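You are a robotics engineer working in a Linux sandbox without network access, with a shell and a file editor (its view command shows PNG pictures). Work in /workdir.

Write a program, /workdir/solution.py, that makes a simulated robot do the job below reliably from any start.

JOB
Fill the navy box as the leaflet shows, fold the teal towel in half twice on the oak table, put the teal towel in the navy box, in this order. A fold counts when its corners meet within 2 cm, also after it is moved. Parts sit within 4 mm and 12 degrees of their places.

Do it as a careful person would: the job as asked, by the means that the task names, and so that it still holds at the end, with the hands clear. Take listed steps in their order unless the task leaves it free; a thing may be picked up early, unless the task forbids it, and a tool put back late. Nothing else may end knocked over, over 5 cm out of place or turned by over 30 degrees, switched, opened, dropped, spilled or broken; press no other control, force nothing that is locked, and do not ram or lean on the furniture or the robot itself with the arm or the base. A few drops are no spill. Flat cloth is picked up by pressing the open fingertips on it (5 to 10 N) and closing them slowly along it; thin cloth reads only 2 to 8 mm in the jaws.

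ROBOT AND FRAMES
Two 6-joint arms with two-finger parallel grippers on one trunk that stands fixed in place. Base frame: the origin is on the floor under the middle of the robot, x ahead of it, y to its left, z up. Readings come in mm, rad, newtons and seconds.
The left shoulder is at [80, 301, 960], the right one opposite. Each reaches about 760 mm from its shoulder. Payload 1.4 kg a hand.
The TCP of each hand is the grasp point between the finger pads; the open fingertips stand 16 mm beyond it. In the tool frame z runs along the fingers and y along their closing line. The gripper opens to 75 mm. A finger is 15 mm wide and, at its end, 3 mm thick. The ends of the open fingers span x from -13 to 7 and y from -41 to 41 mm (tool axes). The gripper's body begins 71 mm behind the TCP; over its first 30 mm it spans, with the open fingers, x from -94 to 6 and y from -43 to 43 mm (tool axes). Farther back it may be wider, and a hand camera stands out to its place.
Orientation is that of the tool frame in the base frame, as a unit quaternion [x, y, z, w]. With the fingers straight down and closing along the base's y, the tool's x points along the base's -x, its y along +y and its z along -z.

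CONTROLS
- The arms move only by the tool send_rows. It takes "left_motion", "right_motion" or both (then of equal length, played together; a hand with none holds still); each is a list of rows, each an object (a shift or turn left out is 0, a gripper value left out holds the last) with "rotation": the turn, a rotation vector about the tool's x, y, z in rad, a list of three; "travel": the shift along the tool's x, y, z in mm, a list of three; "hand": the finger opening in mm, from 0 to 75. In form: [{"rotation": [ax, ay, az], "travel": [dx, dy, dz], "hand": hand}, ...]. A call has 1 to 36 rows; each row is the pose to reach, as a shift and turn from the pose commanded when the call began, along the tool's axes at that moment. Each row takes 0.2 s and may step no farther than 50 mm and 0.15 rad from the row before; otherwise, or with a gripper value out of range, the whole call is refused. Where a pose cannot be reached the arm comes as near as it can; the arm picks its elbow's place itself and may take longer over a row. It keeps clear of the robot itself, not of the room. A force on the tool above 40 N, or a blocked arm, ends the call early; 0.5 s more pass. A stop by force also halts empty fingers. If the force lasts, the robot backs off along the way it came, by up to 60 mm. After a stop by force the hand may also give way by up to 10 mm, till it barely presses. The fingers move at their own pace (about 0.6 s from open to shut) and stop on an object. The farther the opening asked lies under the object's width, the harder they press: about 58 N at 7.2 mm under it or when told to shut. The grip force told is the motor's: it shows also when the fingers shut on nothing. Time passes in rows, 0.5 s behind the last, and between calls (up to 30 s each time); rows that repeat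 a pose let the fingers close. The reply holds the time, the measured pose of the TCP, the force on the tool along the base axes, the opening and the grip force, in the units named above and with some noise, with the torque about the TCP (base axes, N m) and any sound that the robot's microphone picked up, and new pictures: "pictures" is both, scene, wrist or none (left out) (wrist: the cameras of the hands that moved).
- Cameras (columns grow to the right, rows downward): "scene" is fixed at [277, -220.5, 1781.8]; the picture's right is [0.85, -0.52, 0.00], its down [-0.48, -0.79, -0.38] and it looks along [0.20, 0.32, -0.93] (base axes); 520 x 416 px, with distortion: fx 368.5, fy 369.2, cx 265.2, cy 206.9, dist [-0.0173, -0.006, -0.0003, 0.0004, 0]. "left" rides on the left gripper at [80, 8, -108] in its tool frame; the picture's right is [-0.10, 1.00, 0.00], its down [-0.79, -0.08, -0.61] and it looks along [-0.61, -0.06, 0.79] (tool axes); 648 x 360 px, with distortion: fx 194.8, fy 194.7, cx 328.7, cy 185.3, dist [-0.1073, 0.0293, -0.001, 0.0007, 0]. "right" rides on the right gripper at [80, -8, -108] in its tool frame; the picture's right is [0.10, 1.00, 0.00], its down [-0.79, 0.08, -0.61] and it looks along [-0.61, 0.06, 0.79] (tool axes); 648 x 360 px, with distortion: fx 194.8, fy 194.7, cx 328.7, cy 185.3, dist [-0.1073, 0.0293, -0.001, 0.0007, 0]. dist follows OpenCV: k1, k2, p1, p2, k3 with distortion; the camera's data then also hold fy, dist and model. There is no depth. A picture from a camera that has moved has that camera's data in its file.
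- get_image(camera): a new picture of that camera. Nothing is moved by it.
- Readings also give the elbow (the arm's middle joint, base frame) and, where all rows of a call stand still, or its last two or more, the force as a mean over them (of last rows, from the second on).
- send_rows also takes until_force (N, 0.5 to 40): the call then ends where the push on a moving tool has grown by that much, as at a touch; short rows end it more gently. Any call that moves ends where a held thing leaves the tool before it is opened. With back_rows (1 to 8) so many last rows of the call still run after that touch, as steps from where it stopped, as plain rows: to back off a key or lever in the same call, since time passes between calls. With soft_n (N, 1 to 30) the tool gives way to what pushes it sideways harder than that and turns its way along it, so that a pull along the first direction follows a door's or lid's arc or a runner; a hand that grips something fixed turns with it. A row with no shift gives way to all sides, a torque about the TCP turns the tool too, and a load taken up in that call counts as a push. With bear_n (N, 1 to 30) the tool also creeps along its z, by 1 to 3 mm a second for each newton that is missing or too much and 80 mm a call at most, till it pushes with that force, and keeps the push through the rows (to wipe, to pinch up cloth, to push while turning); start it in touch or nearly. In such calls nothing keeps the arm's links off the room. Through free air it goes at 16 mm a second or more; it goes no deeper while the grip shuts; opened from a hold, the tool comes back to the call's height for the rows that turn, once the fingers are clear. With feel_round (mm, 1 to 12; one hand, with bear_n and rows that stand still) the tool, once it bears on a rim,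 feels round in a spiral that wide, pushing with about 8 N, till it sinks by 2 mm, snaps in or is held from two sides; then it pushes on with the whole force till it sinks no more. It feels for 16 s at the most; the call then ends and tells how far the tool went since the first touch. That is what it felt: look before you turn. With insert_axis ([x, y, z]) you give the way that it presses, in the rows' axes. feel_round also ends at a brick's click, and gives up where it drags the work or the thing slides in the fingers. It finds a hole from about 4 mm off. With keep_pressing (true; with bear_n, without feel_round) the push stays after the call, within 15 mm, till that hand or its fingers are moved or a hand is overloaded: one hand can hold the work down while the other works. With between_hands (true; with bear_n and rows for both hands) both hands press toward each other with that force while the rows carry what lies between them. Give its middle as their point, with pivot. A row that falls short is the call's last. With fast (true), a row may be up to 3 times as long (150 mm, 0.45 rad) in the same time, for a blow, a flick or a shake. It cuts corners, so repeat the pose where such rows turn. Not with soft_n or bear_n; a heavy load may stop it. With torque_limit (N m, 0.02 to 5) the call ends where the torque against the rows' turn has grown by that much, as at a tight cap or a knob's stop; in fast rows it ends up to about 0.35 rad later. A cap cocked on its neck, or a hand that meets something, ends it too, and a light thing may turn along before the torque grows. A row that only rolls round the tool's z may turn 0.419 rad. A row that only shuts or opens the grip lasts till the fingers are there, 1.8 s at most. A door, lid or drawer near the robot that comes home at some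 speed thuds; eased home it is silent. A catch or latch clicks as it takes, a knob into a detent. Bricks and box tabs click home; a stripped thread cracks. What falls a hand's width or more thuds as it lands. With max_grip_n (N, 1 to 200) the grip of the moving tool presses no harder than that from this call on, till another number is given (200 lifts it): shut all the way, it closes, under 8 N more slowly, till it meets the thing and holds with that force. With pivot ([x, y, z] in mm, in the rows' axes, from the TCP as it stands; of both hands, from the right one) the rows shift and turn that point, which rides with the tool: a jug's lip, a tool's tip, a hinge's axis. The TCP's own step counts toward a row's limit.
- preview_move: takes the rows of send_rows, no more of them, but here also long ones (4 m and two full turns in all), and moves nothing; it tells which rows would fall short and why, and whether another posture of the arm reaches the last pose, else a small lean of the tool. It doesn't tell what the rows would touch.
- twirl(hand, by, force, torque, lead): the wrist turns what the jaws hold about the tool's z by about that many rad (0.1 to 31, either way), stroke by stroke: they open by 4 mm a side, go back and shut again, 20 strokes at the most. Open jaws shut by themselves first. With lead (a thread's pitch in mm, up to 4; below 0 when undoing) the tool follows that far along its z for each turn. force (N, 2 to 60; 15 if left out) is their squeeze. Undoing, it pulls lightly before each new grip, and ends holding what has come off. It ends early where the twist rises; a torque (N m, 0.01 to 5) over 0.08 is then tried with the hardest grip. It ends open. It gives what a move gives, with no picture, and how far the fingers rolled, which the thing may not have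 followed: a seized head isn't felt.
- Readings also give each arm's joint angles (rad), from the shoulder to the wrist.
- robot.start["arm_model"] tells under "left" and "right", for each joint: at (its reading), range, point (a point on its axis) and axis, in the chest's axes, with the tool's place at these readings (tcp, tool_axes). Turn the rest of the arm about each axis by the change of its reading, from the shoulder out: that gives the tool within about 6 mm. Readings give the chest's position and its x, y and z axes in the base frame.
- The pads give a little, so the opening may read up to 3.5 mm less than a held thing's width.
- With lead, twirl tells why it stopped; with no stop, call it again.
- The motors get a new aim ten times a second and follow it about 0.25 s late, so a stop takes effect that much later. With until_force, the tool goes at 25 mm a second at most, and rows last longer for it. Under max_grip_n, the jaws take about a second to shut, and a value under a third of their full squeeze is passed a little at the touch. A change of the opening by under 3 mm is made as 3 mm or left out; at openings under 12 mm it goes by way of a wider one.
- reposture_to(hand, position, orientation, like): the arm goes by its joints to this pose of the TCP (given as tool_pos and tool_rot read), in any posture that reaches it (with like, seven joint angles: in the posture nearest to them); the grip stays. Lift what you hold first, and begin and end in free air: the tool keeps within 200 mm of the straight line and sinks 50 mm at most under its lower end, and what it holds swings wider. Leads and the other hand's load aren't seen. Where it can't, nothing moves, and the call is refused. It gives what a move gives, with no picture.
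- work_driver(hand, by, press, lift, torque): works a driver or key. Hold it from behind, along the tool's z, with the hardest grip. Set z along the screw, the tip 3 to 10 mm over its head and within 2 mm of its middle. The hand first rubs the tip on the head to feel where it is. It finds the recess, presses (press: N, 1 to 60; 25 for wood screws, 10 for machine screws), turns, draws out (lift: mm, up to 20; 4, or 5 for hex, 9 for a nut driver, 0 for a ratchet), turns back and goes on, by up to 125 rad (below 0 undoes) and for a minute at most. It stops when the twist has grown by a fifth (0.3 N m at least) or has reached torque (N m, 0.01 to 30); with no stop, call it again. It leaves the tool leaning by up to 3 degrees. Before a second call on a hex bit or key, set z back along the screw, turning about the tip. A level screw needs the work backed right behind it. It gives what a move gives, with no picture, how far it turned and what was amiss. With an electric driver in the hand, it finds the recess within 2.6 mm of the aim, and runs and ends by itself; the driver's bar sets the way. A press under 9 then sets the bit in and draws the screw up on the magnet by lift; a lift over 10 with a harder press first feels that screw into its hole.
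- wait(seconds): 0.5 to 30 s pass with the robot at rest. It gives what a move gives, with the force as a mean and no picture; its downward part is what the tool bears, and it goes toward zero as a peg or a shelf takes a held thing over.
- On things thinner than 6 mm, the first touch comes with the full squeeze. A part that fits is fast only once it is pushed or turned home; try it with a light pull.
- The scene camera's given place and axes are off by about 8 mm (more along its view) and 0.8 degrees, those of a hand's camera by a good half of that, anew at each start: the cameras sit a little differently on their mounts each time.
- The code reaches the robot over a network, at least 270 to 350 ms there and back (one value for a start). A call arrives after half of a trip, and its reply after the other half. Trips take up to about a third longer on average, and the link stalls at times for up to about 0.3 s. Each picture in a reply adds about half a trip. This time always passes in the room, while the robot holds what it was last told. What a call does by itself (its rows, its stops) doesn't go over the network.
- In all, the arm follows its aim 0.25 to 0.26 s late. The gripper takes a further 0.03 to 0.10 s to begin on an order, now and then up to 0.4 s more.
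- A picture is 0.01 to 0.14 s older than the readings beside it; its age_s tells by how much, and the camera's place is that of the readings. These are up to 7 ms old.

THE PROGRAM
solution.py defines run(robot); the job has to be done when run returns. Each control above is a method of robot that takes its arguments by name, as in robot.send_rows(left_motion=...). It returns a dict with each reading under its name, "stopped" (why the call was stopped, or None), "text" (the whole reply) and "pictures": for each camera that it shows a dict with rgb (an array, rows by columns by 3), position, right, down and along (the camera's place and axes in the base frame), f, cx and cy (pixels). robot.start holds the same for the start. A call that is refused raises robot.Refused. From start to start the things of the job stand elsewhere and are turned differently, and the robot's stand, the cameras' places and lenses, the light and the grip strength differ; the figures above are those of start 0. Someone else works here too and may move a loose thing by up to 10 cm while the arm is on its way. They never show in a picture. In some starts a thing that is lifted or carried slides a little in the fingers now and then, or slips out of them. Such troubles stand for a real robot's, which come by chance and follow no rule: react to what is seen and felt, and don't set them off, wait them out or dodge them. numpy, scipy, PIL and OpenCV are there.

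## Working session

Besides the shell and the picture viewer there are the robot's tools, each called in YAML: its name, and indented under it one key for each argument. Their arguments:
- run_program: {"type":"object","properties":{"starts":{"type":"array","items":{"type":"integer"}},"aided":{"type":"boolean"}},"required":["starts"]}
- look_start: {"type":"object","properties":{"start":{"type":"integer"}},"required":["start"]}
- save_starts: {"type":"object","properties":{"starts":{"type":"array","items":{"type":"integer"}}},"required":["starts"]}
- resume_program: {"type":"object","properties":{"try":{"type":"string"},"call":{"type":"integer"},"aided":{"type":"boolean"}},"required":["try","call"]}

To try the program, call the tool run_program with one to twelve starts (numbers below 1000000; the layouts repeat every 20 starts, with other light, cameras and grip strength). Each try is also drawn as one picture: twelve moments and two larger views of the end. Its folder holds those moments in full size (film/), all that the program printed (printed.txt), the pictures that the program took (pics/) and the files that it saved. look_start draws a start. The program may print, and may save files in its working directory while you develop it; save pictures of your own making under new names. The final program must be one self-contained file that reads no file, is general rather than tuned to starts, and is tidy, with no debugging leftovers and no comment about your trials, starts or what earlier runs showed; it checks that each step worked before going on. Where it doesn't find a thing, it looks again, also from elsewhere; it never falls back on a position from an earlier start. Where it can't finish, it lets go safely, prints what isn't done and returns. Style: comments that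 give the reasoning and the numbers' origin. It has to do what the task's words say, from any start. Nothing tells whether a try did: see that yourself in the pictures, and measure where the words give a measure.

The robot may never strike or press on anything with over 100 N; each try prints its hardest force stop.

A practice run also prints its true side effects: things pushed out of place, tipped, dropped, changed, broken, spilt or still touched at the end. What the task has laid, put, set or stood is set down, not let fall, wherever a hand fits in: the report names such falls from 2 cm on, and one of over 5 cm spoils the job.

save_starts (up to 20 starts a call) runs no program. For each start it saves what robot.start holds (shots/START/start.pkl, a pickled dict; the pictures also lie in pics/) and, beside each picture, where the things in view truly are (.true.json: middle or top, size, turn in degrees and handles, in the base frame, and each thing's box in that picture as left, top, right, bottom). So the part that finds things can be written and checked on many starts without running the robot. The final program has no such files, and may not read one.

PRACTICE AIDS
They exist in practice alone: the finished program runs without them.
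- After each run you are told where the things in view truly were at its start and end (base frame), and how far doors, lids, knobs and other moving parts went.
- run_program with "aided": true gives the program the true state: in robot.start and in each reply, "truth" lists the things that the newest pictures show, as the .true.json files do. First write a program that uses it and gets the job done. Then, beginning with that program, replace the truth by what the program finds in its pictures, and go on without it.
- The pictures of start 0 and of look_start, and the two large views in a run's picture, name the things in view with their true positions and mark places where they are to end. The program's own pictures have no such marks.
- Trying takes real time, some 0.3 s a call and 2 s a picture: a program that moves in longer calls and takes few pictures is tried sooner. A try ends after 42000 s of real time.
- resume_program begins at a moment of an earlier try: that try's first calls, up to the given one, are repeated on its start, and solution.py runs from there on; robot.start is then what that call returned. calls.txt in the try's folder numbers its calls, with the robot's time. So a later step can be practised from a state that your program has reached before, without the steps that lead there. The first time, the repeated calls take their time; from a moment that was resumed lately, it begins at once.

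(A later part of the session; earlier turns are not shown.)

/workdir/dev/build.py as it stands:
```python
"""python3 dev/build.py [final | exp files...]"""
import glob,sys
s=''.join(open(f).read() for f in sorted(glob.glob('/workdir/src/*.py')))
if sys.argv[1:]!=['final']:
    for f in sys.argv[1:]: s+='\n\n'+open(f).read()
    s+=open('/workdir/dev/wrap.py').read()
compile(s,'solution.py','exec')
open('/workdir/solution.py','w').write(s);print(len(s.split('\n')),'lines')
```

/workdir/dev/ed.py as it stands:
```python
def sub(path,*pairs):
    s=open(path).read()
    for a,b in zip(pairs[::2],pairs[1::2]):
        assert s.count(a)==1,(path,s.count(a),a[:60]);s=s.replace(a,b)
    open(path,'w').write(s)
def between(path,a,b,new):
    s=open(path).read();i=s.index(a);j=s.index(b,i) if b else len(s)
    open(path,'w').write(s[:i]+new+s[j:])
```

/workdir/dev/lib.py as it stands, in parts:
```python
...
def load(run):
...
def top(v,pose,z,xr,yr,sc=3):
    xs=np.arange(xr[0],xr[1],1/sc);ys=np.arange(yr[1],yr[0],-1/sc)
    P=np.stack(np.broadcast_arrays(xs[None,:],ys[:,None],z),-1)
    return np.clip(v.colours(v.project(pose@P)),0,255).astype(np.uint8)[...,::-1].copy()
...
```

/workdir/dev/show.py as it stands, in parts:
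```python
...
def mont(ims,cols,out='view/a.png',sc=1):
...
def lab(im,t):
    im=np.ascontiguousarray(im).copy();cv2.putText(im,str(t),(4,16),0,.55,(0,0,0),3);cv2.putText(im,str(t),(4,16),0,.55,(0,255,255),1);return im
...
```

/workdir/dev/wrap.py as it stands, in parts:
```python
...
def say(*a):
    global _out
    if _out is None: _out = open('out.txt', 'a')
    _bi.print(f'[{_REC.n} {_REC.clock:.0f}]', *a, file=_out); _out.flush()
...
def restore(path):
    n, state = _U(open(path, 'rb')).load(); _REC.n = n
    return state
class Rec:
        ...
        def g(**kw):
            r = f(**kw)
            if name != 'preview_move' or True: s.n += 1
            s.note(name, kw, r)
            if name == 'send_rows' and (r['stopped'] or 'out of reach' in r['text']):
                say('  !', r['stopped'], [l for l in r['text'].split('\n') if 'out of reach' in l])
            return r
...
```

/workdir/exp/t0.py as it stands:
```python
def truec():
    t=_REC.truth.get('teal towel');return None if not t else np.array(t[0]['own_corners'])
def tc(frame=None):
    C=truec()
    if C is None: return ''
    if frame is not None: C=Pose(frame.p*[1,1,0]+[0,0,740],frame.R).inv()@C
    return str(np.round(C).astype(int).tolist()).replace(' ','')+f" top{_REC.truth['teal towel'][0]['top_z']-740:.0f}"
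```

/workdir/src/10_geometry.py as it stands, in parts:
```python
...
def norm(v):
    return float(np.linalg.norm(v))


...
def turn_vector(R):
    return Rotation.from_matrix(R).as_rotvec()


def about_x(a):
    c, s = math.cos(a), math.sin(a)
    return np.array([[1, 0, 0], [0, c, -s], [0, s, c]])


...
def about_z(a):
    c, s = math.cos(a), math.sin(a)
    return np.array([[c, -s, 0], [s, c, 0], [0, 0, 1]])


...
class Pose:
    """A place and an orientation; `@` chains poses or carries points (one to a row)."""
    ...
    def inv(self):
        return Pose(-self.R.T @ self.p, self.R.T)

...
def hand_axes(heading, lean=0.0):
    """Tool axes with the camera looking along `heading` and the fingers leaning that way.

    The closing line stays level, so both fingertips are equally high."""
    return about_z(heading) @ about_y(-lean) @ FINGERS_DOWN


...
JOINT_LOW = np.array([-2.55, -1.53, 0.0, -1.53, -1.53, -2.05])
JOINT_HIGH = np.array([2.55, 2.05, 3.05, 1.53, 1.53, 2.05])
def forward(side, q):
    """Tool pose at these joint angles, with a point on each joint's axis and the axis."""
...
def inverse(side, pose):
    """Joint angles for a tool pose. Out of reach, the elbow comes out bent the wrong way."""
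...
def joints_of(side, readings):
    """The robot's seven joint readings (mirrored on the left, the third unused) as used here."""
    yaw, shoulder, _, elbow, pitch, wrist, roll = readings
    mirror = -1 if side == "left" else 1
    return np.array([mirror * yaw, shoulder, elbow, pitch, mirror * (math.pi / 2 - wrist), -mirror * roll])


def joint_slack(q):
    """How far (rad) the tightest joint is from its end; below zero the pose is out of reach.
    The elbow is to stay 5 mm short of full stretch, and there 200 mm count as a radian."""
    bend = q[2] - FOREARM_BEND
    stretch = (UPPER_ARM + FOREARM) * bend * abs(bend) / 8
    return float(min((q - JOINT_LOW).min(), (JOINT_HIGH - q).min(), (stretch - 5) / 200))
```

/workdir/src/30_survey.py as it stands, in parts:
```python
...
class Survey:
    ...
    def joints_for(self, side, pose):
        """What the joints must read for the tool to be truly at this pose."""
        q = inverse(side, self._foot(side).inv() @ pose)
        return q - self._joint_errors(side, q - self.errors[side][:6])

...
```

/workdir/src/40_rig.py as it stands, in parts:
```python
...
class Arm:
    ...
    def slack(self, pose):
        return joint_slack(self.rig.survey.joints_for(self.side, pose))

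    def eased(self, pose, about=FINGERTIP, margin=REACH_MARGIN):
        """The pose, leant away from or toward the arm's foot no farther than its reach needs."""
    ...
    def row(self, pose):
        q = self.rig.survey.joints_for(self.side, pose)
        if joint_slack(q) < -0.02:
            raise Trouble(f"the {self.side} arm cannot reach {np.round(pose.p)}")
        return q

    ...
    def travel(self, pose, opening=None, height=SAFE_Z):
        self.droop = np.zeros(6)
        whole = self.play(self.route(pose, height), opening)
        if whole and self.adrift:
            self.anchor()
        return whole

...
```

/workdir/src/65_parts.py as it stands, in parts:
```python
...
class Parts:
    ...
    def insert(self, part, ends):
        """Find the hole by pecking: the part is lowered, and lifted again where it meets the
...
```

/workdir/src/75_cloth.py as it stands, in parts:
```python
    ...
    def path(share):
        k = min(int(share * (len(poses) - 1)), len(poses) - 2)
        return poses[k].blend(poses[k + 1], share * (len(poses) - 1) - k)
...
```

```bash
cd /workdir && for s in 3 7 17; do grep -v "^ \|Traceback" runs/030_start$s/out.txt | cut -c1-200; echo; done; cat > dev/x.py <<'E'
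from lib import *
ims=[]
for r,ns in(('030_start3',(45,46)),('030_start7',(50,51)),('030_start17',(46,47,53,54))):
    for n,name,kw,x in load(r):
        if n in ns:
            for h,p in x['pictures'].items(): ims.append(lab(p['rgb'][:260,110:540,::-1].copy(),f'{r[-2:]} {n}{h[0]}'))
mont(ims,3)
E
python3 dev/x.py
```

```text
[30 65] checkpoint look
[30 65] box [ 490.86 -280.38  740.  ] [500.0, -285.0, 757.0]
[32 70] corner [310.54 276.76 743.  ] [[322,271,743],[342,-109,743],[620,-105,743],[601,275,745]] top6
[35 77]   ! stopped in row 9 (left hand): the held thing left the tool; the commanded pose is now the measured one []
[36 78] take True 5.5 0.26 [-1.4  2.4  9.8] [2.81 3.36 1.37]
[39 84] corner [328.01 -93.51 743.  ] [[329,244,743],[339,-102,743],[618,-105,743],[601,275,745]] top17
[43 94] take True 2.0 0.26 [-0.8  -1.83  5.8 ] [6.93 0.25 3.49]
[44 97] hang [5.5, 2.0]
[46 103] foot None [[413,220,822],[419,-97,810],[375,-108,743],[345,264,743]] top95
ValueError: matmul: Input operand 0 does not have enough dimensions (has 0, gufunc core with signature (n?,k),(k,m?)->(n?,m?) requires 1)

[46 103] real 231

[32 69] checkpoint look
[32 69] box [ 440.58 -690.47  740.  ] [450.0, -685.0, 757.0]
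[34 77] corner [ 298.15 -134.99  743.  ] [[302,-132,743],[282,-512,743],[559,-538,743],[580,-158,745]] top6
[40 89]   ! stopped in row 9 (left hand): the held thing left the tool; the commanded pose is now the measured one []
[41 90] take True 5.2 0.44 [-1.5  1.5  4. ] [ 6.9  -4.29  1.46]
[44 94] corner [ 271.55 -512.32  743.  ] [[310,-167,744],[281,-511,743],[558,-538,743],[579,-158,745]] top17
[48 103] take True 3.8 0.26 [-0.81 -1.86  5.75] [ 2.3  -7.28  0.01]
[49 104]   ! None ["left hand out of reach, approached as far as the arm can: row 1 (row 1: the arm would meet the robot's body; short by 23.0 mm and 0.07 rad)"]
[49 104] hang [5.2, 3.8]
[50 106]   ! None ["left hand out of reach, approached as far as the arm can: row 1 (row 1: the arm would meet the robot's body; short by 41.0 mm and 0.035 rad)"]
[51 106] foot None [[311,-167,744],[282,-473,794],[540,-541,743],[579,-161,745]] top67
ValueError: matmul: Input operand 0 does not have enough dimensions (has 0, gufunc core with signature (n?,k),(k,m?)->(n?,m?) requires 1)

[51 106] real 198

[30 66] checkpoint look
[30 66] box [ 558.33 -286.23  740.  ] [550.0, -285.0, 757.0]
[32 72] corner [438.35 262.15 743.  ] [[437,267,743],[429,-113,743],[706,-129,743],[714,251,745]] top6
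[36 86] take True 5.0 0.26 [-0.57  1.11  5.47] [ 4.14  4.8  -1.56]
[38 90] corner [ 432.68 -103.9   743.  ] [[441,240,743],[426,-106,743],[704,-130,743],[714,251,745]] top17
[44 102] take True 4.5 0.26 [-1.64 -1.79  5.13] [9.98 0.38 2.49]
[45 106] hang [4.8, 4.2]
[47 112] foot [407.59 229.16 743.  ] [[466,212,824],[460,-93,821],[426,-145,743],[404,235,743]] top97
[48 112] foot [ 435.28 -144.59  743.  ] [[466,212,824],[460,-93,821],[426,-145,743],[404,235,743]] top97
[49 116] at [array([ -2.2 , 148.8 ,   7.95]), array([   1.22, -147.46,    9.76])] 149.11311147062762
[49 116] checkpoint f1held
[51 116] held [[3,153,13],[0,-153,14],[-10,-186,3],[-4,188,3]] top26
[55 121] fold1 [[3,182,9],[0,-180,9],[-11,-186,3],[-2,192,3]] top19
[57 126] checkpoint f1
[57 126] real 303
```

View /workdir/view/a.png

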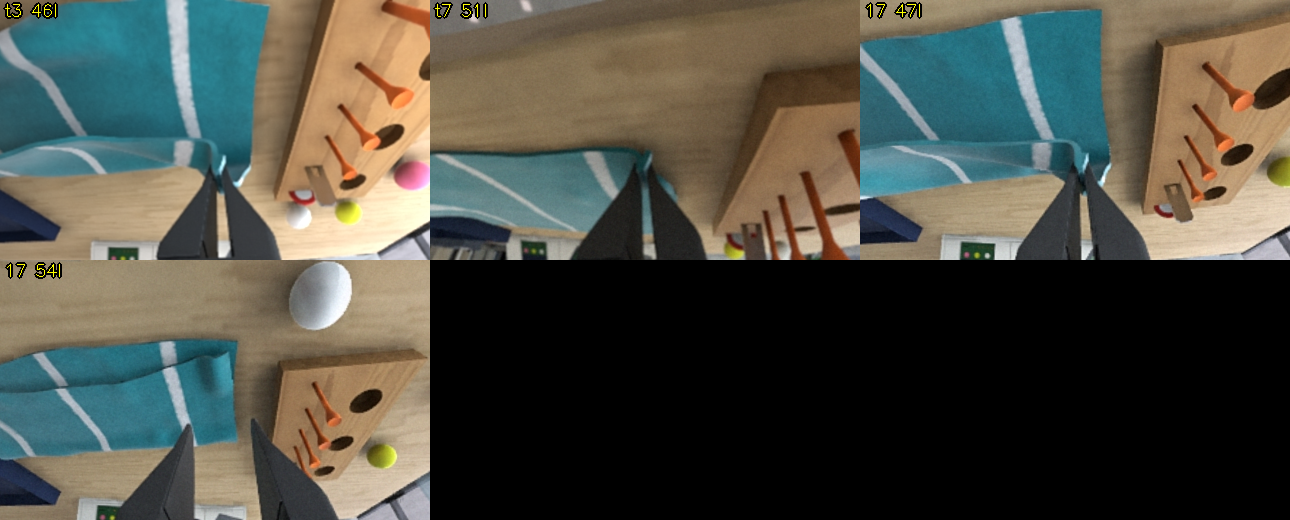

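```bash
cd /workdir && python3 - <<'E'
import sys;sys.path.insert(0,'dev')
from lib import *
L=load('030_start7')
for n,name,kw,r in L:
    if 33<=n<=50 and name=='send_rows':
        print(n,[k for k in kw],len(kw.get('left_motion',kw.get('right_motion'))),r['left_tool_pos'],np.round(joints_of('left',r['left_joint angles']),2),r['left_elbow'],r['right_tool_pos'],r['right_elbow'])
print(L[49][2]['left_motion'][:2]);print(L[49][3]['text'][:600])
import os;print(sorted(os.listdir('runs/030_start7/film')))
E
```

```text
33 ['left_motion'] 28 [313.4, -167.0, 834.0] [-1.1   0.9   1.11  0.79  0.3   0.98] [163.0, 97.1, 1123.1] [206.8, -523.8, 957.5] [60.9, -301.9, 1223.0]
35 ['left_motion'] 3 [307.0, -158.0, 805.0] [-1.1   0.9   1.25  0.67  0.31  0.98] [161.0, 97.9, 1124.9] [206.8, -523.8, 957.5] [60.9, -301.9, 1223.0]
36 ['left_motion'] 5 [308.5, -158.6, 804.7] [-1.1   0.9   1.25  0.66  0.31  0.98] [161.8, 97.9, 1124.9] [206.8, -523.8, 957.5] [60.9, -301.9, 1223.0]
37 ['left_motion'] 6 [308.6, -159.5, 765.2] [-1.1   0.96  1.29  0.55  0.31  0.98] [167.1, 89.0, 1111.1] [206.8, -523.8, 957.5] [60.9, -301.9, 1223.0]
38 ['left_motion'] 2 [308.5, -159.6, 765.1] [-1.1   0.96  1.29  0.55  0.31  0.98] [165.7, 88.9, 1111.1] [206.8, -523.8, 957.5] [60.9, -301.9, 1223.0]
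39 ['left_motion'] 2 [308.4, -159.6, 764.9] [-1.1   0.96  1.29  0.55  0.31  0.98] [166.0, 88.1, 1111.0] [206.8, -523.8, 957.5] [60.9, -301.9, 1223.0]
40 ['left_motion', 'max_grip_n'] 11 [314.6, -179.8, 768.4] [-1.11  1.02  1.17  0.59  0.32  0.99] [168.0, 80.0, 1098.0] [206.9, -523.7, 957.3] [60.9, -301.9, 1223.0]
41 ['left_motion', 'max_grip_n'] 2 [313.6, -181.0, 766.4] [-1.12  1.02  1.17  0.58  0.31  0.99] [167.9, 79.9, 1096.9] [206.9, -523.7, 957.4] [60.9, -301.9, 1223.0]
42 ['right_motion'] 12 [313.6, -181.0, 766.4] [-1.12  1.02  1.17  0.58  0.31  0.99] [167.9, 79.9, 1096.9] [302.0, -507.4, 828.6] [135.9, -370.1, 1209.9]
45 ['right_motion'] 3 [313.6, -181.0, 766.4] [-1.12  1.02  1.17  0.58  0.31  0.99] [167.9, 79.9, 1096.9] [296.8, -494.2, 801.0] [142.9, -372.9, 1208.0]
46 ['right_motion'] 6 [313.6, -181.0, 766.4] [-1.12  1.02  1.17  0.58  0.31  0.99] [167.9, 79.9, 1096.9] [295.7, -494.1, 759.1] [164.1, -392.0, 1195.9]
47 ['right_motion'] 2 [313.6, -181.0, 766.4] [-1.12  1.02  1.17  0.58  0.31  0.99] [167.9, 79.9, 1096.9] [295.6, -494.2, 758.9] [164.1, -392.0, 1195.9]
48 ['right_motion', 'max_grip_n'] 11 [313.7, -181.5, 766.9] [-1.12  1.02  1.17  0.58  0.31  0.99] [167.9, 79.9, 1096.9] [300.6, -482.8, 759.9] [162.9, -383.0, 1199.0]
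49 ['left_motion', 'right_motion'] 16 [313.7, -181.5, 766.9] [-1.12  1.02  1.17  0.58  0.31  0.99] [167.9, 79.9, 1096.9] [296.9, -473.1, 771.1] [153.2, -370.0, 1205.9]
50 ['left_motion', 'right_motion'] 29 [313.7, -181.5, 766.8] [-1.12  1.02  1.17  0.58  0.31  0.99] [167.9, 79.9, 1096.9] [293.5, -472.2, 808.4] [128.0, -351.1, 1215.9]
[{'rotation': [-0.06962584990719065, -0.0011505603813622184, 0.028978227853434544], 'travel': [-8.53100148591193, -3.1377628881138264, -21.224165395840032], 'hand': 0.0}, {'rotation': [-0.05912784786642514, -0.0051147095629903916, 0.024285461495134407], 'travel': [-28.415945645986085, -6.96722491032574, -47.994112548025555], 'hand': 0.0}]
clock: 104.4
left_tool_pos: [313.7, -181.5, 766.9]
left_tool_rot: [0.031, 0.971, -0.082, 0.221]
left_ft_force: [0.5, 0.0, 2.0]
left_ft_torque: [0.0, -0.02, -0.02]
left_gripper_width: 5.2
left_finger_force: 7.1
left_joint angles: [1.115, 1.023, 0.0, 1.173, 0.579, 1.881, 0.993]
left_elbow: [167.9, 79.9, 1096.9]
left hand out of reach, approached as far as the arm can: row 1 (row 1: the arm would meet the robot's body; short by 23.0 mm and 0.07 rad)
right_tool_pos: [296.9, -473.1, 771.1]
right_tool_rot: [0.033, 0.991, 0.009, 0.128]
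right_ft_force: [-0.7, 0.8, 0.5]
right_ft_torque: [0.12, -0.03, 0
['00_0s.png', '01_12s.png', '02_17s.png', '03_28s.png', '04_47s.png', '05_61s.png', '06_69s.png', '07_70s.png', '08_83s.png', '09_94s.png', '10_100s.png', '11_106s.png']
```

```bash
cd /workdir && cat > exp/p.py <<'E'
def run(robot):
    bench=restore('/workdir/runs/030_start7/ck_look.pkl');rig=bench.rig;rig.robot=robot
    L=rig.left;L.travel(L.eased(Pose([330,-100,900],hand_axes(0,.4))),40)
    def probe(P):
        q=rig.survey.joints_for('left',P)
        if joint_slack(q)<-0.01: return '-'
        step=L.aim.inv()@forward('left',q)[0]
        t=robot.preview_move(left_motion=[{'rotation':turn_vector(step.R).tolist(),'travel':step.p.tolist()}])['text']
        return 'B' if 'body' in t else 'x' if 'short' in t else '.'
    for z in (765,900,1025):
        for h,l in ((0,.26),(0,.44),(0,.7),(-.5,.44)):
            say(z,h,l,' '.join(''.join(probe(Pose([x,y,z],hand_axes(h,l))) for x in (270,300,330,360,420)) for y in (-120,-160,-200)))
    say(robot.preview_move(left_motion=[{'travel':[0,0,5]}])['text'])
E
python3 dev/build.py exp/t0.py exp/p.py
```

```text
2057 lines
```

resume_program:
  try: "030_start7"
  call: 32
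  aided: true

```text
start 7: the program ran to its end; ended at 104 s after 86 calls; force stops 0; side effects: none; picture: runs/031_start7/film.png
truly, at the start (base frame, mm): white gift ball middle [679.0, 74.0, 761.0], turned -90.0 degrees; yellow gift ball middle [656.0, -32.0, 761.0], turned 56.0 degrees; pink gift ball middle [439.0, 84.0, 761.0], turned -15.0 degrees; orange golf tee middle [280.0, -72.0, 781.0], turned -88.0 degrees; orange golf tee middle [315.0, -70.0, 781.0], turned -88.0 degrees; orange golf tee middle [351.0, -68.0, 781.0], turned -88.0 degrees; orange golf tee middle [387.0, -67.0, 781.0], turned -88.0 degrees; silver pitch repairer middle [435.0, -65.0, 782.0], turned -88.0 degrees; red ball marker middle [485.0, -63.0, 766.0], turned -88.0 degrees; teal towel middle [435.0, -338.0, 743.0], its own corners [[302.0, -132.0, 743.0], [282.0, -512.0, 743.0], [559.0, -538.0, 743.0], [580.0, -158.0, 745.0]], 100% lying open; oak table top [590.0, -350.0, 740.0], turned -90.0 degrees; navy box top [511.0, -685.0, 746.0], turned -90.0 degrees; wooden stock block middle [384.0, -30.0, 751.0], turned -88.0 degrees
truly, at the end (base frame, mm): white gift ball middle [679.0, 74.0, 761.0], turned -90.0 degrees; yellow gift ball middle [656.0, -32.0, 761.0], turned 56.0 degrees; pink gift ball middle [439.0, 84.0, 761.0], turned -15.0 degrees; orange golf tee middle [280.0, -72.0, 781.0], turned -88.0 degrees; orange golf tee middle [315.0, -70.0, 781.0], turned -88.0 degrees; orange golf tee middle [351.0, -68.0, 781.0], turned -88.0 degrees; orange golf tee middle [387.0, -67.0, 781.0], turned -88.0 degrees; silver pitch repairer middle [435.0, -65.0, 782.0], turned -88.0 degrees; red ball marker middle [485.0, -63.0, 766.0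], turned -88.0 degrees; teal towel middle [435.0, -338.0, 743.0], its own corners [[302.0, -132.0, 743.0], [282.0, -512.0, 743.0], [559.0, -538.0, 743.0], [580.0, -158.0, 745.0]], 100% lying open; oak table top [590.0, -350.0, 740.0], turned -90.0 degrees; navy box top [511.0, -685.0, 746.0], turned -90.0 degrees; wooden stock block middle [384.0, -30.0, 751.0], turned -88.0 degrees; navy box middle [450.0, -685.0, 757.0], turned -90.0 degrees
```

```bash
cd /workdir && cat runs/031*/out.txt | cut -c1-200
```

```text
[40 76] 765 0 0.26 B...- B..-- -----
[51 76] 765 0 0.44 BB... BB..- BB---
[65 76] 765 0 0.7 BB... BB... BB..-
[79 76] 765 -0.5 0.44 B.... B.... B...-
[83 76] 900 0 0.26 ...-- .---- -----
[90 76] 900 0 0.44 ....- ...-- -----
[101 76] 900 0 0.7 ..... ....- ..---
[112 76] 900 -0.5 0.44 ..... ....- ..---
[112 76] 1025 0 0.26 ----- ----- -----
[112 76] 1025 0 0.44 ----- ----- -----
[115 76] 1025 0 0.7 ...-- ----- -----
[117 76] 1025 -0.5 0.44 ..--- ----- -----
[118 76] every row is in reach
[118 76] real 21
```

```bash
cd /workdir && cat > exp/p.py <<'E'
def run(robot):
    bench=restore('/workdir/runs/030_start7/ck_look.pkl');rig=bench.rig;rig.robot=robot
    out=[]
    for A,sg in ((rig.left,1),(rig.right,-1)):
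        def probe(P):
            q=inverse(A.side,P)
            if joint_slack(q)<0: return '-'
            step=A.aim.inv()@P
            t=robot.preview_move(**{A.side+'_motion':[{'rotation':turn_vector(step.R).tolist(),'travel':step.p.tolist()}]})['text']
            c='B' if 'body' in t else '.' if 'every row' in t else 'x'
            out.append((A.side,P.p,P.R,c,t));return c
        for y in ((0,150,300,450) if sg>0 else (-100,-300)):
          for z in (765,810,850,900):
            o=[]
            for h,l in ((0,0),(0,.26),(0,.6),(-.8,.26),(.8,.26),(1.57,0)):
                lo,hi=130,370;c=''
                for k in range(5):
                    x=(lo+hi)/2;r=probe(Pose([x,y,z],hand_axes(h,l)))
                    if r=='.' or r=='-' and x>250: hi=x
                    else: lo=x;c=r
                o.append(f'{hi:.0f}{c}')
            say(A.side,y,z,' '.join(o))
    _pickle.dump(out,open('probe.pkl','wb'))
E
python3 dev/build.py exp/t0.py exp/p.py
```

```text
2067 lines
```

resume_program:
  try: "030_start7"
  call: 32

```text
start 7: the program ran to its end; ended at 300 s after 689 calls; force stops 0; side effects: none; picture: runs/032_start7/film.png
truly, at the start (base frame, mm): white gift ball middle [679.0, 74.0, 761.0], turned -90.0 degrees; yellow gift ball middle [656.0, -32.0, 761.0], turned 56.0 degrees; pink gift ball middle [439.0, 84.0, 761.0], turned -15.0 degrees; orange golf tee middle [280.0, -72.0, 781.0], turned -88.0 degrees; orange golf tee middle [315.0, -70.0, 781.0], turned -88.0 degrees; orange golf tee middle [351.0, -68.0, 781.0], turned -88.0 degrees; orange golf tee middle [387.0, -67.0, 781.0], turned -88.0 degrees; silver pitch repairer middle [435.0, -65.0, 782.0], turned -88.0 degrees; red ball marker middle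 [485.0, -63.0, 766.0], turned -88.0 degrees; teal towel middle [435.0, -338.0, 743.0], its own corners [[302.0, -132.0, 743.0], [282.0, -512.0, 743.0], [559.0, -538.0, 743.0], [580.0, -158.0, 745.0]], 100% lying open; oak table top [590.0, -350.0, 740.0], turned -90.0 degrees; navy box top [511.0, -685.0, 746.0], turned -90.0 degrees; wooden stock block middle [384.0, -30.0, 751.0], turned -88.0 degrees
truly, at the end (base frame, mm): white gift ball middle [679.0, 74.0, 761.0], turned -90.0 degrees; yellow gift ball middle [656.0, -32.0, 761.0], turned 56.0 degrees; pink gift ball middle [439.0, 84.0, 761.0], turned -15.0 degrees; orange golf tee middle [280.0, -72.0, 781.0], turned -88.0 degrees; orange golf tee middle [315.0, -70.0, 781.0], turned -88.0 degrees; orange golf tee middle [351.0, -68.0, 781.0], turned -88.0 degrees; orange golf tee middle [387.0, -67.0, 781.0], turned -88.0 degrees; silver pitch repairer middle [435.0, -65.0, 782.0], turned -88.0 degrees; red ball marker middle [485.0, -63.0, 766.0], turned -88.0 degrees; teal towel middle [435.0, -338.0, 743.0], its own corners [[302.0, -132.0, 743.0], [282.0, -512.0, 743.0], [559.0, -538.0, 743.0], [580.0, -158.0, 745.0]], 100% lying open; oak table top [590.0, -350.0, 740.0], turned -90.0 degrees; navy box top [511.0, -685.0, 746.0], turned -90.0 degrees; navy box middle [450.0, -685.0, 757.0], turned -90.0 degrees
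```

```bash
cd /workdir && cat runs/032*/out.txt | cut -c1-200
```

```text
[57 70] left 0 765 235B 295B 340B 310B 272B 258-
[82 70] left 0 810 212B 250B 325B 295B 228B 258-
[107 70] left 0 850 182B 220B 272B 272B 205B 258-
[131 70] left 0 900 138 175B 228B 242B 168- 258-
[159 70] left 150 765 258B 302B 340B 288B 272B 258-
[187 70] left 150 810 242B 280B 325B 288B 228B 258-
[215 70] left 150 850 228B 265B 310B 272B 205B 258-
[243 70] left 150 900 182B 228B 280B 250B 175B 258-
[272 70] left 300 765 220B 295B 340B 258B 265B 235B
[302 70] left 300 810 235B 258B 318B 220B 235B 228B
[332 70] left 300 850 235B 265B 288B 205B 228B 212B
[362 70] left 300 900 212B 250B 288B 182B 198B 190B
[392 70] left 450 765 175B 190B 220B 228B 265B 138
[422 70] left 450 810 175B 182B 205B 220B 168B 138
[452 70] left 450 850 175B 175B 175B 205B 190B 138
[482 70] left 450 900 138 138 138 138 138 138
[512 70] right -100 765 258B 295B 340B 272B 318B 242B
[542 70] right -100 810 235B 272B 325B 228B 302B 235B
[572 70] right -100 850 212B 250B 302B 205B 288B 220B
[602 70] right -100 900 168B 212B 265B 175B 250B 190B
[631 70] right -300 765 228B 295B 340B 265B 258B 235B
[661 70] right -300 810 235B 265B 325B 242B 220B 228B
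[691 70] right -300 850 235B 265B 295B 228B 205B 212B
[721 70] right -300 900 220B 250B 295B 198B 182B 198B
[721 70] real 173
```

```bash
cd /workdir && cat > dev/x.py <<'E'
from lib import *
from scipy.optimize import minimize, differential_evolution
D=[d for d in pickle.load(open(glob.glob('runs/032*/probe.pkl')[0],'rb')) if d[3] in 'B.']
print(len(D),set(d[4][:150].split('(')[-1].split(';')[0] for d in D))
M=np.diag([1,-1,1.])
P=np.array([d[1] if d[0]=='left' else M@d[1] for d in D]);R=np.array([d[2] if d[0]=='left' else M@d[2]@M for d in D]);B=np.array([d[3]=='B' for d in D])
def clear(v):
    pts=np.array([v[0:3],v[3:6],[v[6],v[7],v[8]],[v[6],-v[7],v[8]]]);W=P[:,None]+np.einsum('nij,kj->nki',R,pts)
    x,y,z=W[...,0],np.abs(W[...,1]),W[...,2]
    def box(x0,y0,z0):
        d=np.stack([x-x0,y-y0,z-z0]);return np.linalg.norm(np.maximum(d,0),axis=0)+np.minimum(d.max(0),0)
    a=box(v[9],v[10],v[11])-v[12]
    d=np.stack([np.hypot(x-60,y-300),np.maximum(z-v[13],0)]);b=np.linalg.norm(d,axis=0)-v[14]
    return np.minimum(a,b).min(1)
def loss(v):
    c=clear(v);return np.maximum(np.where(B,c,-c)+1,0).sum()
bd=[(50,130),(0,80),(-160,-80),(50,130),(-80,0),(-160,-80),(-60,20),(30,110),(-140,-50),(60,200),(250,450),(700,960),(0,120),(850,1050),(50,150)]
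r=differential_evolution(loss,bd,seed=1,maxiter=500,popsize=12,tol=1e-3,polish=False);print(r.x.round(),r.fun)
c=clear(r.x);print('B but clear',np.sort(c[B])[-12:].round(),'ok but hit',np.sort(c[~B])[:12].round())
for k in np.argsort(-c*B)[:8]: print(P[k],R[k][:,2],round(c[k]))
E
python3 dev/x.py
```

```text
689 {"row 1: the arm would meet the robot's body", 'every row is in reach'}
[  74.   14. -160.   59.  -31.  -95.   -3.   54.  -50.  175.  418.  944.    0. 1049.   74.] 1673.3124265413105
B but clear [26. 26. 26. 26. 26. 26. 32. 34. 41. 41. 49. 56.] ok but hit [-42. -34. -34. -34. -23. -21. -20. -20. -20. -20. -20. -19.]
[310. 100. 765.] [ 0.18 -0.18 -0.97] 56
[302.5   0.  765. ] [ 0.18 -0.18 -0.97] 49
[295.   0. 765.] [ 0.18 -0.18 -0.97] 41
[295. 100. 810.] [ 0.18 -0.18 -0.97] 41
[287.5   0.  810. ] [ 0.18 -0.18 -0.97] 34
[220. 150. 900.] [ 0.26  0.   -0.97] 32
[280. 100. 810.] [ 0.18 -0.18 -0.97] 26
[280. 100. 850.] [ 0.18 -0.18 -0.97] 26
```

```bash
cd /workdir && python3 - <<'E'
import cv2
a=cv2.imread('runs/030_start7/film/11_106s.png');print(a.shape);b=cv2.imread('runs/030_start17/film/11_127s.png') if 0 else cv2.imread('runs/030_start7/film.png');print(b.shape)
cv2.imwrite('view/a.png',b[b.shape[0]-480:])
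E
```

```text
(400, 640, 3)
(1000, 1280, 3)
```

View /workdir/view/a.png

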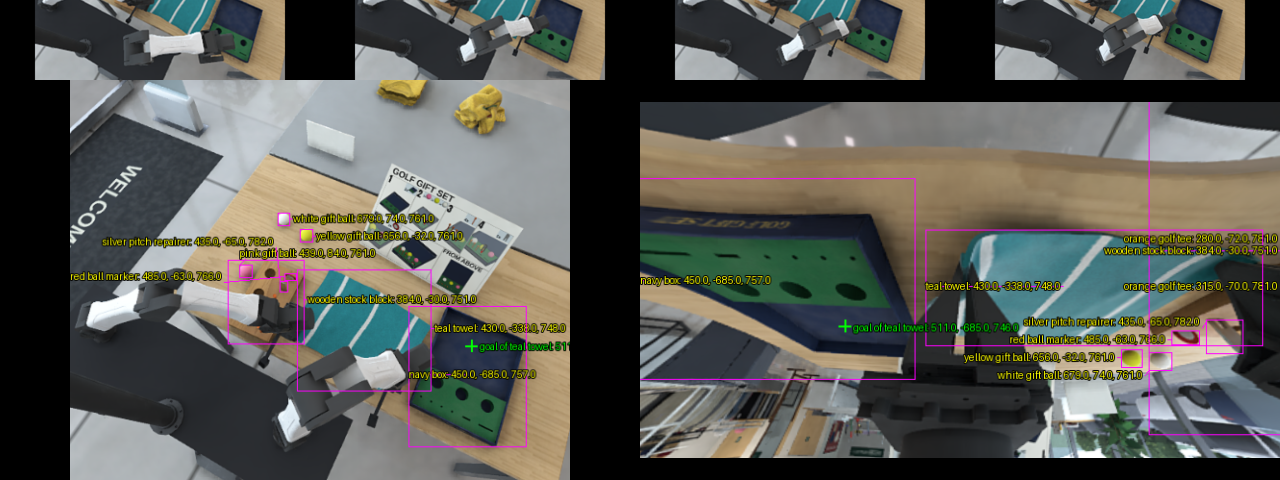

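```bash
cd /workdir && cat > dev/x.py <<'E'
from lib import *
from scipy.optimize import differential_evolution
D=[d for d in pickle.load(open(glob.glob('runs/032*/probe.pkl')[0],'rb')) if d[3] in 'B.']
M=np.diag([1,-1,1.])
P=np.array([d[1] if d[0]=='left' else M@d[1] for d in D]);R=np.array([d[2] if d[0]=='left' else M@d[2]@M for d in D]);B=np.array([d[3]=='B' for d in D])
def clear(v):
    pts=np.array([v[0:3],v[3:6],v[6:9]]);W=P[:,None]+np.einsum('nij,kj->nki',R,pts)
    x,y,z=W[...,0],np.abs(W[...,1]),W[...,2]
    def box(x0,y0,z0):
        d=np.stack([x-x0,y-y0,z-z0]);return np.linalg.norm(np.maximum(d,0),axis=0)+np.minimum(d.max(0),0)
    a=box(v[9],v[10],v[11])-v[12]
    b=np.linalg.norm(np.stack([np.hypot(x-v[15],y-v[16]),np.maximum(z-v[13],0)]),axis=0)-v[14]
    c=np.linalg.norm(np.stack([np.hypot(x-60,y-300),np.maximum(z-v[17],0)]),axis=0)-v[18]
    return np.minimum(np.minimum(a,b),c).min(1)
def loss(v):
    c=clear(v);return np.maximum(np.where(B,c,-c)+1,0).sum()
bd=[(40,130),(-120,120),(-160,-40)]*2+[(-100,20),(-120,120),(-160,0),(0,200),(250,450),(700,960),(0,120),(700,1050),(50,250),(-50,100),(0,200),(850,1050),(50,150)]
r=differential_evolution(loss,bd,seed=2,maxiter=1200,popsize=10,tol=1e-3,polish=False,strategy='randtobest1bin');print(r.x.round(),r.fun)
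c=clear(r.x);print('B but clear',np.sort(c[B])[-12:].round(),'ok but hit',np.sort(c[~B])[:12].round())
E
python3 dev/x.py
```

```text
[  48.  -22. -136.   74.  -20. -116.   -9.   -5.   -2.  200.  429.  842.   17.  830.  248.  -50.  164.  942.   96.] 1075.7171748849441
B but clear [17. 20. 20. 22. 22. 24. 28. 29. 29. 31. 32. 35.] ok but hit [-16. -16. -15. -15. -12. -12. -12. -10. -10.  -9.  -9.  -8.]
```

```bash
cd /workdir && cat > dev/x.py <<'E'
from lib import *
from scipy.optimize import differential_evolution
D=[d for d in pickle.load(open(glob.glob('runs/032*/probe.pkl')[0],'rb')) if d[3] in 'B.' and abs(d[1][1])<400]
M=np.diag([1,-1,1.])
P=np.array([d[1] if d[0]=='left' else M@d[1] for d in D]);R=np.array([d[2] if d[0]=='left' else M@d[2]@M for d in D]);B=np.array([d[3]=='B' for d in D])
G={}
for k in range(len(D)): G.setdefault((D[k][0],P[k,1],P[k,2],tuple(R[k].round(2).ravel())),[]).append(k)
E=[max((k for k in g if B[k]),key=lambda k:P[k,0]) for g in G.values() if B[g].any()]
P,R=P[E]+[4,0,0],R[E]
def clear(v):
    pts=np.array([v[0:3],[v[0],v[3],v[2]]]);W=P[:,None]+np.einsum('nij,kj->nki',R,pts)
    return (W[...,0]-v[4]+v[5]*np.maximum(W[...,2]-v[6],0)).min(1)
def loss(v):
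    c=clear(v);return np.where(c>0,c*25,-c).mean()
r=differential_evolution(loss,[(0,130),(0,100),(-180,-40),(-100,0),(100,260),(0,1.5),(700,1000)],seed=2,tol=1e-4,polish=False);print(r.x.round(2),r.fun)
c=clear(r.x);print(np.percentile(c,[0,10,50,90,97,100]).round())
for v in([50,40,-130,-40,217,.4,850],):
  c=clear(np.array(v));print(np.percentile(c,[0,10,50,90,97,100]).round())
c=clear(r.x)
for y in(0,100,150,300):
    print(y,[ (int(P[k,2]),int(round(c[k]))) for k in np.where(P[:,1]==y)[0]][:24])
E
python3 dev/x.py
```

```text
[  25.32    0.03 -118.14  -45.44  248.94    0.36  859.54] 26.478140170199833
[-87. -61. -19.  -0.   0.   0.]
[-66. -56.  -0.  12.  21.  26.]
0 [(765, -34), (765, -7), (765, 0), (765, -8), (765, -13), (810, -40), (810, -36), (810, -3), (810, -7), (810, -42), (850, -56), (850, -52), (850, -41), (850, -15), (850, -50), (900, -78), (900, -67), (900, -27)]
100 [(765, -12), (765, -7), (765, 0), (765, -13), (765, -1), (765, -47), (810, -18), (810, -14), (810, -3), (810, -42), (810, 0), (810, -38), (850, -26), (850, -22), (850, -11), (850, -50), (850, 0), (850, -38), (900, -52), (900, -41), (900, -30), (900, -62), (900, -19), (900, -50)]
150 [(765, -12), (765, 0), (765, 0), (765, -31), (765, -13), (810, -10), (810, -6), (810, -3), (810, -15), (810, -42), (850, -11), (850, -7), (850, -3), (850, -15), (850, -50), (900, -37), (900, -26), (900, -15), (900, -19), (900, -62)]
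300 [(765, -49), (765, -7), (765, 0), (765, -61), (765, -21), (765, -9), (810, -18), (810, -29), (810, -10), (810, -82), (810, -34), (810, 0), (850, -3), (850, -7), (850, -26), (850, -83), (850, -27), (850, 0), (900, -7), (900, -3), (900, -7), (900, -87), (900, -39), (900, -5)]
```

```bash
cd /workdir && python3 - <<'E'
import sys;sys.path.insert(0,'dev')
from ed import *
sub('src/10_geometry.py','''    return float(min((q - JOINT_LOW).min(), (JOINT_HIGH - q).min(), (stretch - 5) / 200))
''','''    return float(min((q - JOINT_LOW).min(), (JOINT_HIGH - q).min(), (stretch - 5) / 200))


def stand_gap(side, q):
    """How much nearer (mm) the hand may come to the robot's own stand. The robot keeps the
    bracket of the hand's camera 25 cm ahead of its middle, less above the stand's top."""
    x, y, z = (forward(side, q)[0] @ [[25, 0, -118], [25, -45 if side == "left" else 45, -118]]).T
    return float(np.maximum(x - 249 + 0.36 * np.maximum(z - 860, 0), np.abs(y) - 470).min())
''')
sub('src/40_rig.py','''        return joint_slack(self.rig.survey.joints_for(self.side, pose))
''','''        q = self.rig.survey.joints_for(self.side, pose)
        return min(joint_slack(q), stand_gap(self.side, q) / 100)
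''')
E
cat > exp/p.py <<'E'
def run(robot):
    bench=restore('/workdir/runs/030_start7/ck_look.pkl');rig=bench.rig;rig.robot=robot
    out=[];g=np.random.default_rng(0)
    while len(out)<420:
        A=(rig.left,rig.right)[g.integers(2)];sg=1 if A is rig.left else -1
        P=Pose([g.uniform(170,360),sg*g.uniform(-60,600),g.choice([755,755,770,800,850,950])],about_z(g.uniform(-1.7,1.7)*g.choice([.1,1]))@about_x(g.uniform(-.4,.4)*g.integers(2))@hand_axes(0,g.uniform(-.6,.4)))
        q=inverse(A.side,P);gap=stand_gap(A.side,q)
        if joint_slack(q)<0.02 or not -12<gap<25: continue
        step=A.aim.inv()@P
        t=robot.preview_move(**{A.side+'_motion':[{'rotation':turn_vector(step.R).tolist(),'travel':step.p.tolist()}]})['text']
        c='B' if 'body' in t else '.' if 'every row' in t else 'x'
        out.append((A.side,P.p,P.R,c,t))
        if c!='.' and gap>0: say(A.side,P.p.round(),P.R[:,2],round(P.yaw-math.pi*np.sign(P.yaw),2),round(gap),t[t.find('('):][:70])
    say(sum(o[3]=='.' for o in out))
    _pickle.dump(out,open('probe.pkl','wb'))
E
python3 dev/build.py exp/t0.py exp/p.py
```

```text
2067 lines
```

resume_program:
  try: "030_start7"
  call: 32

```text
start 7: the program ran to its end; ended at 210 s after 420 calls; force stops 0; side effects: none; picture: runs/033_start7/film.png
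truly, at the start (base frame, mm): white gift ball middle [679.0, 74.0, 761.0], turned -90.0 degrees; yellow gift ball middle [656.0, -32.0, 761.0], turned 56.0 degrees; pink gift ball middle [439.0, 84.0, 761.0], turned -15.0 degrees; orange golf tee middle [280.0, -72.0, 781.0], turned -88.0 degrees; orange golf tee middle [315.0, -70.0, 781.0], turned -88.0 degrees; orange golf tee middle [351.0, -68.0, 781.0], turned -88.0 degrees; orange golf tee middle [387.0, -67.0, 781.0], turned -88.0 degrees; silver pitch repairer middle [435.0, -65.0, 782.0], turned -88.0 degrees; red ball marker middle [485.0, -63.0, 766.0], turned -88.0 degrees; teal towel middle [435.0, -338.0, 743.0], its own corners [[302.0, -132.0, 743.0], [282.0, -512.0, 743.0], [559.0, -538.0, 743.0], [580.0, -158.0, 745.0]], 100% lying open; oak table top [590.0, -350.0, 740.0], turned -90.0 degrees; navy box top [511.0, -685.0, 746.0], turned -90.0 degrees; wooden stock block middle [384.0, -30.0, 751.0], turned -88.0 degrees
truly, at the end (base frame, mm): white gift ball middle [679.0, 74.0, 761.0], turned -90.0 degrees; yellow gift ball middle [656.0, -32.0, 761.0], turned 56.0 degrees; pink gift ball middle [439.0, 84.0, 761.0], turned -15.0 degrees; orange golf tee middle [280.0, -72.0, 781.0], turned -88.0 degrees; orange golf tee middle [315.0, -70.0, 781.0], turned -88.0 degrees; orange golf tee middle [351.0, -68.0, 781.0], turned -88.0 degrees; orange golf tee middle [387.0, -67.0, 781.0], turned -88.0 degrees; silver pitch repairer middle [435.0, -65.0, 782.0], turned -88.0 degrees; red ball marker middle [485.0, -63.0, 766.0], turned -88.0 degrees; teal towel middle [435.0, -338.0, 743.0], its own corners [[302.0, -132.0, 743.0], [282.0, -512.0, 743.0], [559.0, -538.0, 743.0], [580.0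, -158.0, 745.0]], 100% lying open; oak table top [590.0, -350.0, 740.0], turned -90.0 degrees; navy box top [511.0, -685.0, 746.0], turned -90.0 degrees; navy box middle [450.0, -685.0, 757.0], turned -90.0 degrees
```

```bash
cd /workdir && wc -l runs/033*/out.txt; cat runs/033*/out.txt | cut -d' ' -f3- | cut -c1-130 | tail -40
```

```text
8 runs/033_start7/out.txt
right [ 232. -425.  770.] [ 0.15  0.35 -0.92] 1.17 0 (row 1: the arm would meet the robot's body; short by 36.0 mm and 0.36
left [191.  17. 850.] [-0.58  0.08 -0.81] -0.73 11 (row 1: the arm would meet the robot's body; short by 48.0 mm and 0.15
right [ 179. -217.  850.] [-0.51  0.08 -0.86] 0.14 5 (row 1: the arm would meet the robot's body; short by 12.0 mm and 0.05
left [193. 331. 850.] [-0.33 -0.33 -0.88] 0.79 5 (row 1: the arm would meet the robot's body; short by 49.0 mm and 0.17
left [250. -28. 770.] [-0.32 -0.17 -0.93] -1.29 4 (row 1: the arm would meet the robot's body; short by 371.0 mm and 1.4
right [ 294. -119.  770.] [ 0.18  0.37 -0.91] 0.04 4 (row 1: the arm would meet the robot's body; short by 245.0 mm and 0.6
401
real 107
```

```bash
cd /workdir && python3 - <<'E'
import sys;sys.path.insert(0,'dev')
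from ed import *
between('src/10_geometry.py','def stand_gap',None,'''def stand_gap(side, q):
    """How much nearer (mm) the hand may come to the robot's own stand. The robot keeps the
    camera's bracket 25 cm and the fingers 20 cm ahead of its middle, less above the stand's top."""
    x, y, z = (forward(side, q)[0] @ [[25, 0, -118], [25, -45 if side == "left" else 45, -118], [0, 0, 0]]).T
    return float(np.maximum(x - [251, 251, 200] + 0.36 * np.maximum(z - 860, 0), np.abs(y) - 480).min())
''')
E
cat dev/t_plan.py; time python3 dev/t_plan.py 2>&1 | cut -c1-220
```

```text
from lib import *
import time,types
for s in range(20):
    st,T=shot(s);T.update({k:v for k,v in shot(s+20)[1].items() if k not in T})
    B=Bench(types.SimpleNamespace(start=st));P=lambda t:Pose([*t['centre'][:2],740],about_z(math.radians(t['yaw']+90)))
    C=np.array(T['teal towel']['own_corners']);m=C.mean(0);d=sum((c-m)*np.sign((c-m)[1]) for c in C)
    B.towel=Pose([*m[:2],740],about_z(math.atan2(-d[0],d[1])));B.marks={'box':Landmark(box_edges,P(T['navy box'])),'block':Landmark(block_edges,P(T['wooden stock block']))}
    B.balls={c:np.array(T[c+' gift ball']['centre']) for c in BALL_CUPS};B.filler,B.fetcher=B.rig.right,B.rig.left
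    c=Carrier(B);t0=time.time();need=c.needed();S=B.block
    if need:
        try: S=c.station()
        except Trouble as e: print(s,e);continue
    t=time.time()-t0;sw=c.sweeps_a_ball(B.block,S);g=c.grasp(B.block,S)[0];B.marks['block']=Landmark(block_edges,S)
    print(s,need,(B.towel.inv()@S.p)[:2].round(),round(math.degrees(S.yaw)),'sweep',sw,'g',round(g,1),[round(p.axes(B.filler,S,B.box)[0],1) for p in PARTS],[round(Balls(B).axes(B.fetcher,k,B.balls[k])[0],1) for k in BALL_CUPS],[round(Balls(B).axes(B.filler,k,B.box@BALL_CUPS[k]+UP*11.5)[0],1) for k in BALL_CUPS],f'{t:.1f}s')
0 True [ -75. -100.] 0 sweep False g 0.0 [np.float64(0.0), np.float64(0.0), np.float64(0.0), np.float64(0.0), np.float64(0.0), np.float64(0.0)] [np.float64(0.1), np.float64(0.0), np.float64(1.3)] [np.float64(0.0), np.flo
1 True [ -95. -100.] 0 sweep False g 0.0 [np.float64(0.0), np.float64(0.0), np.float64(0.0), np.float64(0.1), np.float64(0.3), np.float64(0.3)] [np.float64(0.0), np.float64(0.6), np.float64(0.0)] [np.float64(0.0), np.flo
2 True [ -25. -100.] 20 sweep False g 0.0 [np.float64(0.1), np.float64(0.0), np.float64(0.0), np.float64(0.0), np.float64(0.0), np.float64(0.0)] [np.float64(0.0), np.float64(0.4), np.float64(0.0)] [np.float64(0.0), np.fl
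3 True [ -50. -100.] 0 sweep False g 0.0 [np.float64(0.0), np.float64(0.0), np.float64(0.0), np.float64(0.0), np.float64(0.1), np.float64(0.0)] [np.float64(0.2), np.float64(0.5), np.float64(0.5)] [np.float64(0.0), np.flo
4 no place for the block is within reach of both arms
5 True [-95. -50.] 0 sweep False g 0.0 [np.float64(0.0), np.float64(0.0), np.float64(0.0), np.float64(0.0), np.float64(0.0), np.float64(0.0)] [np.float64(0.0), np.float64(0.7), np.float64(0.5)] [np.float64(0.0), np.float
6 True [-75. -50.] 0 sweep False g 0.0 [np.float64(0.0), np.float64(0.0), np.float64(0.0), np.float64(0.0), np.float64(0.0), np.float64(0.0)] [np.float64(0.0), np.float64(0.1), np.float64(1.3)] [np.float64(0.0), np.float
7 False [-63. 302.] 2 sweep False g 0.0 [np.float64(0.0), np.float64(0.0), np.float64(0.0), np.float64(0.0), np.float64(0.4), np.float64(0.2)] [np.float64(0.0), np.float64(2.0), np.float64(0.8)] [np.float64(0.5), np.floa
8 True [ -75. -100.] 0 sweep False g 0.0 [np.float64(0.0), np.float64(0.0), np.float64(0.0), np.float64(0.0), np.float64(0.1), np.float64(0.1)] [np.float64(0.0), np.float64(0.4), np.float64(0.6)] [np.float64(0.0), np.flo
9 True [ -25. -100.] 0 sweep False g 0.0 [np.float64(0.0), np.float64(0.0), np.float64(0.0), np.float64(0.0), np.float64(0.1), np.float64(0.2)] [np.float64(0.7), np.float64(0.8), np.float64(0.0)] [np.float64(0.0), np.flo
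10 True [-95. -75.] 0 sweep False g 0.1 [np.float64(0.0), np.float64(0.0), np.float64(0.0), np.float64(0.0), np.float64(0.0), np.float64(0.3)] [np.float64(0.4), np.float64(0.8), np.float64(0.1)] [np.float64(0.0), np.floa
11 True [ -25. -100.] 0 sweep False g 0.0 [np.float64(0.0), np.float64(0.0), np.float64(0.0), np.float64(0.0), np.float64(0.0), np.float64(0.0)] [np.float64(0.0), np.float64(0.3), np.float64(0.7)] [np.float64(0.0), np.fl
12 True [ -75. -100.] 0 sweep False g 0.0 [np.float64(0.0), np.float64(0.0), np.float64(0.0), np.float64(0.0), np.float64(0.0), np.float64(0.1)] [np.float64(0.6), np.float64(0.6), np.float64(0.0)] [np.float64(0.0), np.fl
13 True [-95. -75.] -20 sweep False g 0.2 [np.float64(0.0), np.float64(0.0), np.float64(0.0), np.float64(0.1), np.float64(0.2), np.float64(0.2)] [np.float64(0.0), np.float64(0.0), np.float64(0.5)] [np.float64(0.0), np.fl
14 True [ -75. -100.] 0 sweep False g 0.0 [np.float64(0.0), np.float64(0.0), np.float64(0.0), np.float64(0.0), np.float64(0.1), np.float64(0.0)] [np.float64(0.3), np.float64(0.0), np.float64(0.6)] [np.float64(0.0), np.fl
15 True [ -75. -100.] 20 sweep False g 0.0 [np.float64(0.1), np.float64(0.0), np.float64(0.0), np.float64(0.0), np.float64(0.0), np.float64(0.1)] [np.float64(0.0), np.float64(0.3), np.float64(0.1)] [np.float64(0.0), np.f
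16 True [ -50. -100.] 0 sweep False g 0.0 [np.float64(0.0), np.float64(0.0), np.float64(0.0), np.float64(0.0), np.float64(0.0), np.float64(0.0)] [np.float64(0.0), np.float64(0.5), np.float64(0.7)] [np.float64(0.0), np.fl
17 True [-95. -75.] -20 sweep False g 0.2 [np.float64(0.0), np.float64(0.0), np.float64(0.0), np.float64(0.1), np.float64(0.3), np.float64(0.2)] [np.float64(0.0), np.float64(0.4), np.float64(0.0)] [np.float64(0.0), np.fl
18 True [-50. -50.] 0 sweep False g 0.0 [np.float64(0.0), np.float64(0.0), np.float64(0.0), np.float64(0.0), np.float64(0.0), np.float64(0.0)] [np.float64(0.0), np.float64(0.6), np.float64(0.0)] [np.float64(0.0), np.floa
19 True [ -25. -100.] 20 sweep False g 0.0 [np.float64(0.0), np.float64(0.0), np.float64(0.0), np.float64(0.0), np.float64(0.0), np.float64(0.5)] [np.float64(0.1), np.float64(0.0), np.float64(0.6)] [np.float64(0.0), np.f
real	0m36.332s
user	0m36.367s
sys	0m0.115s
```

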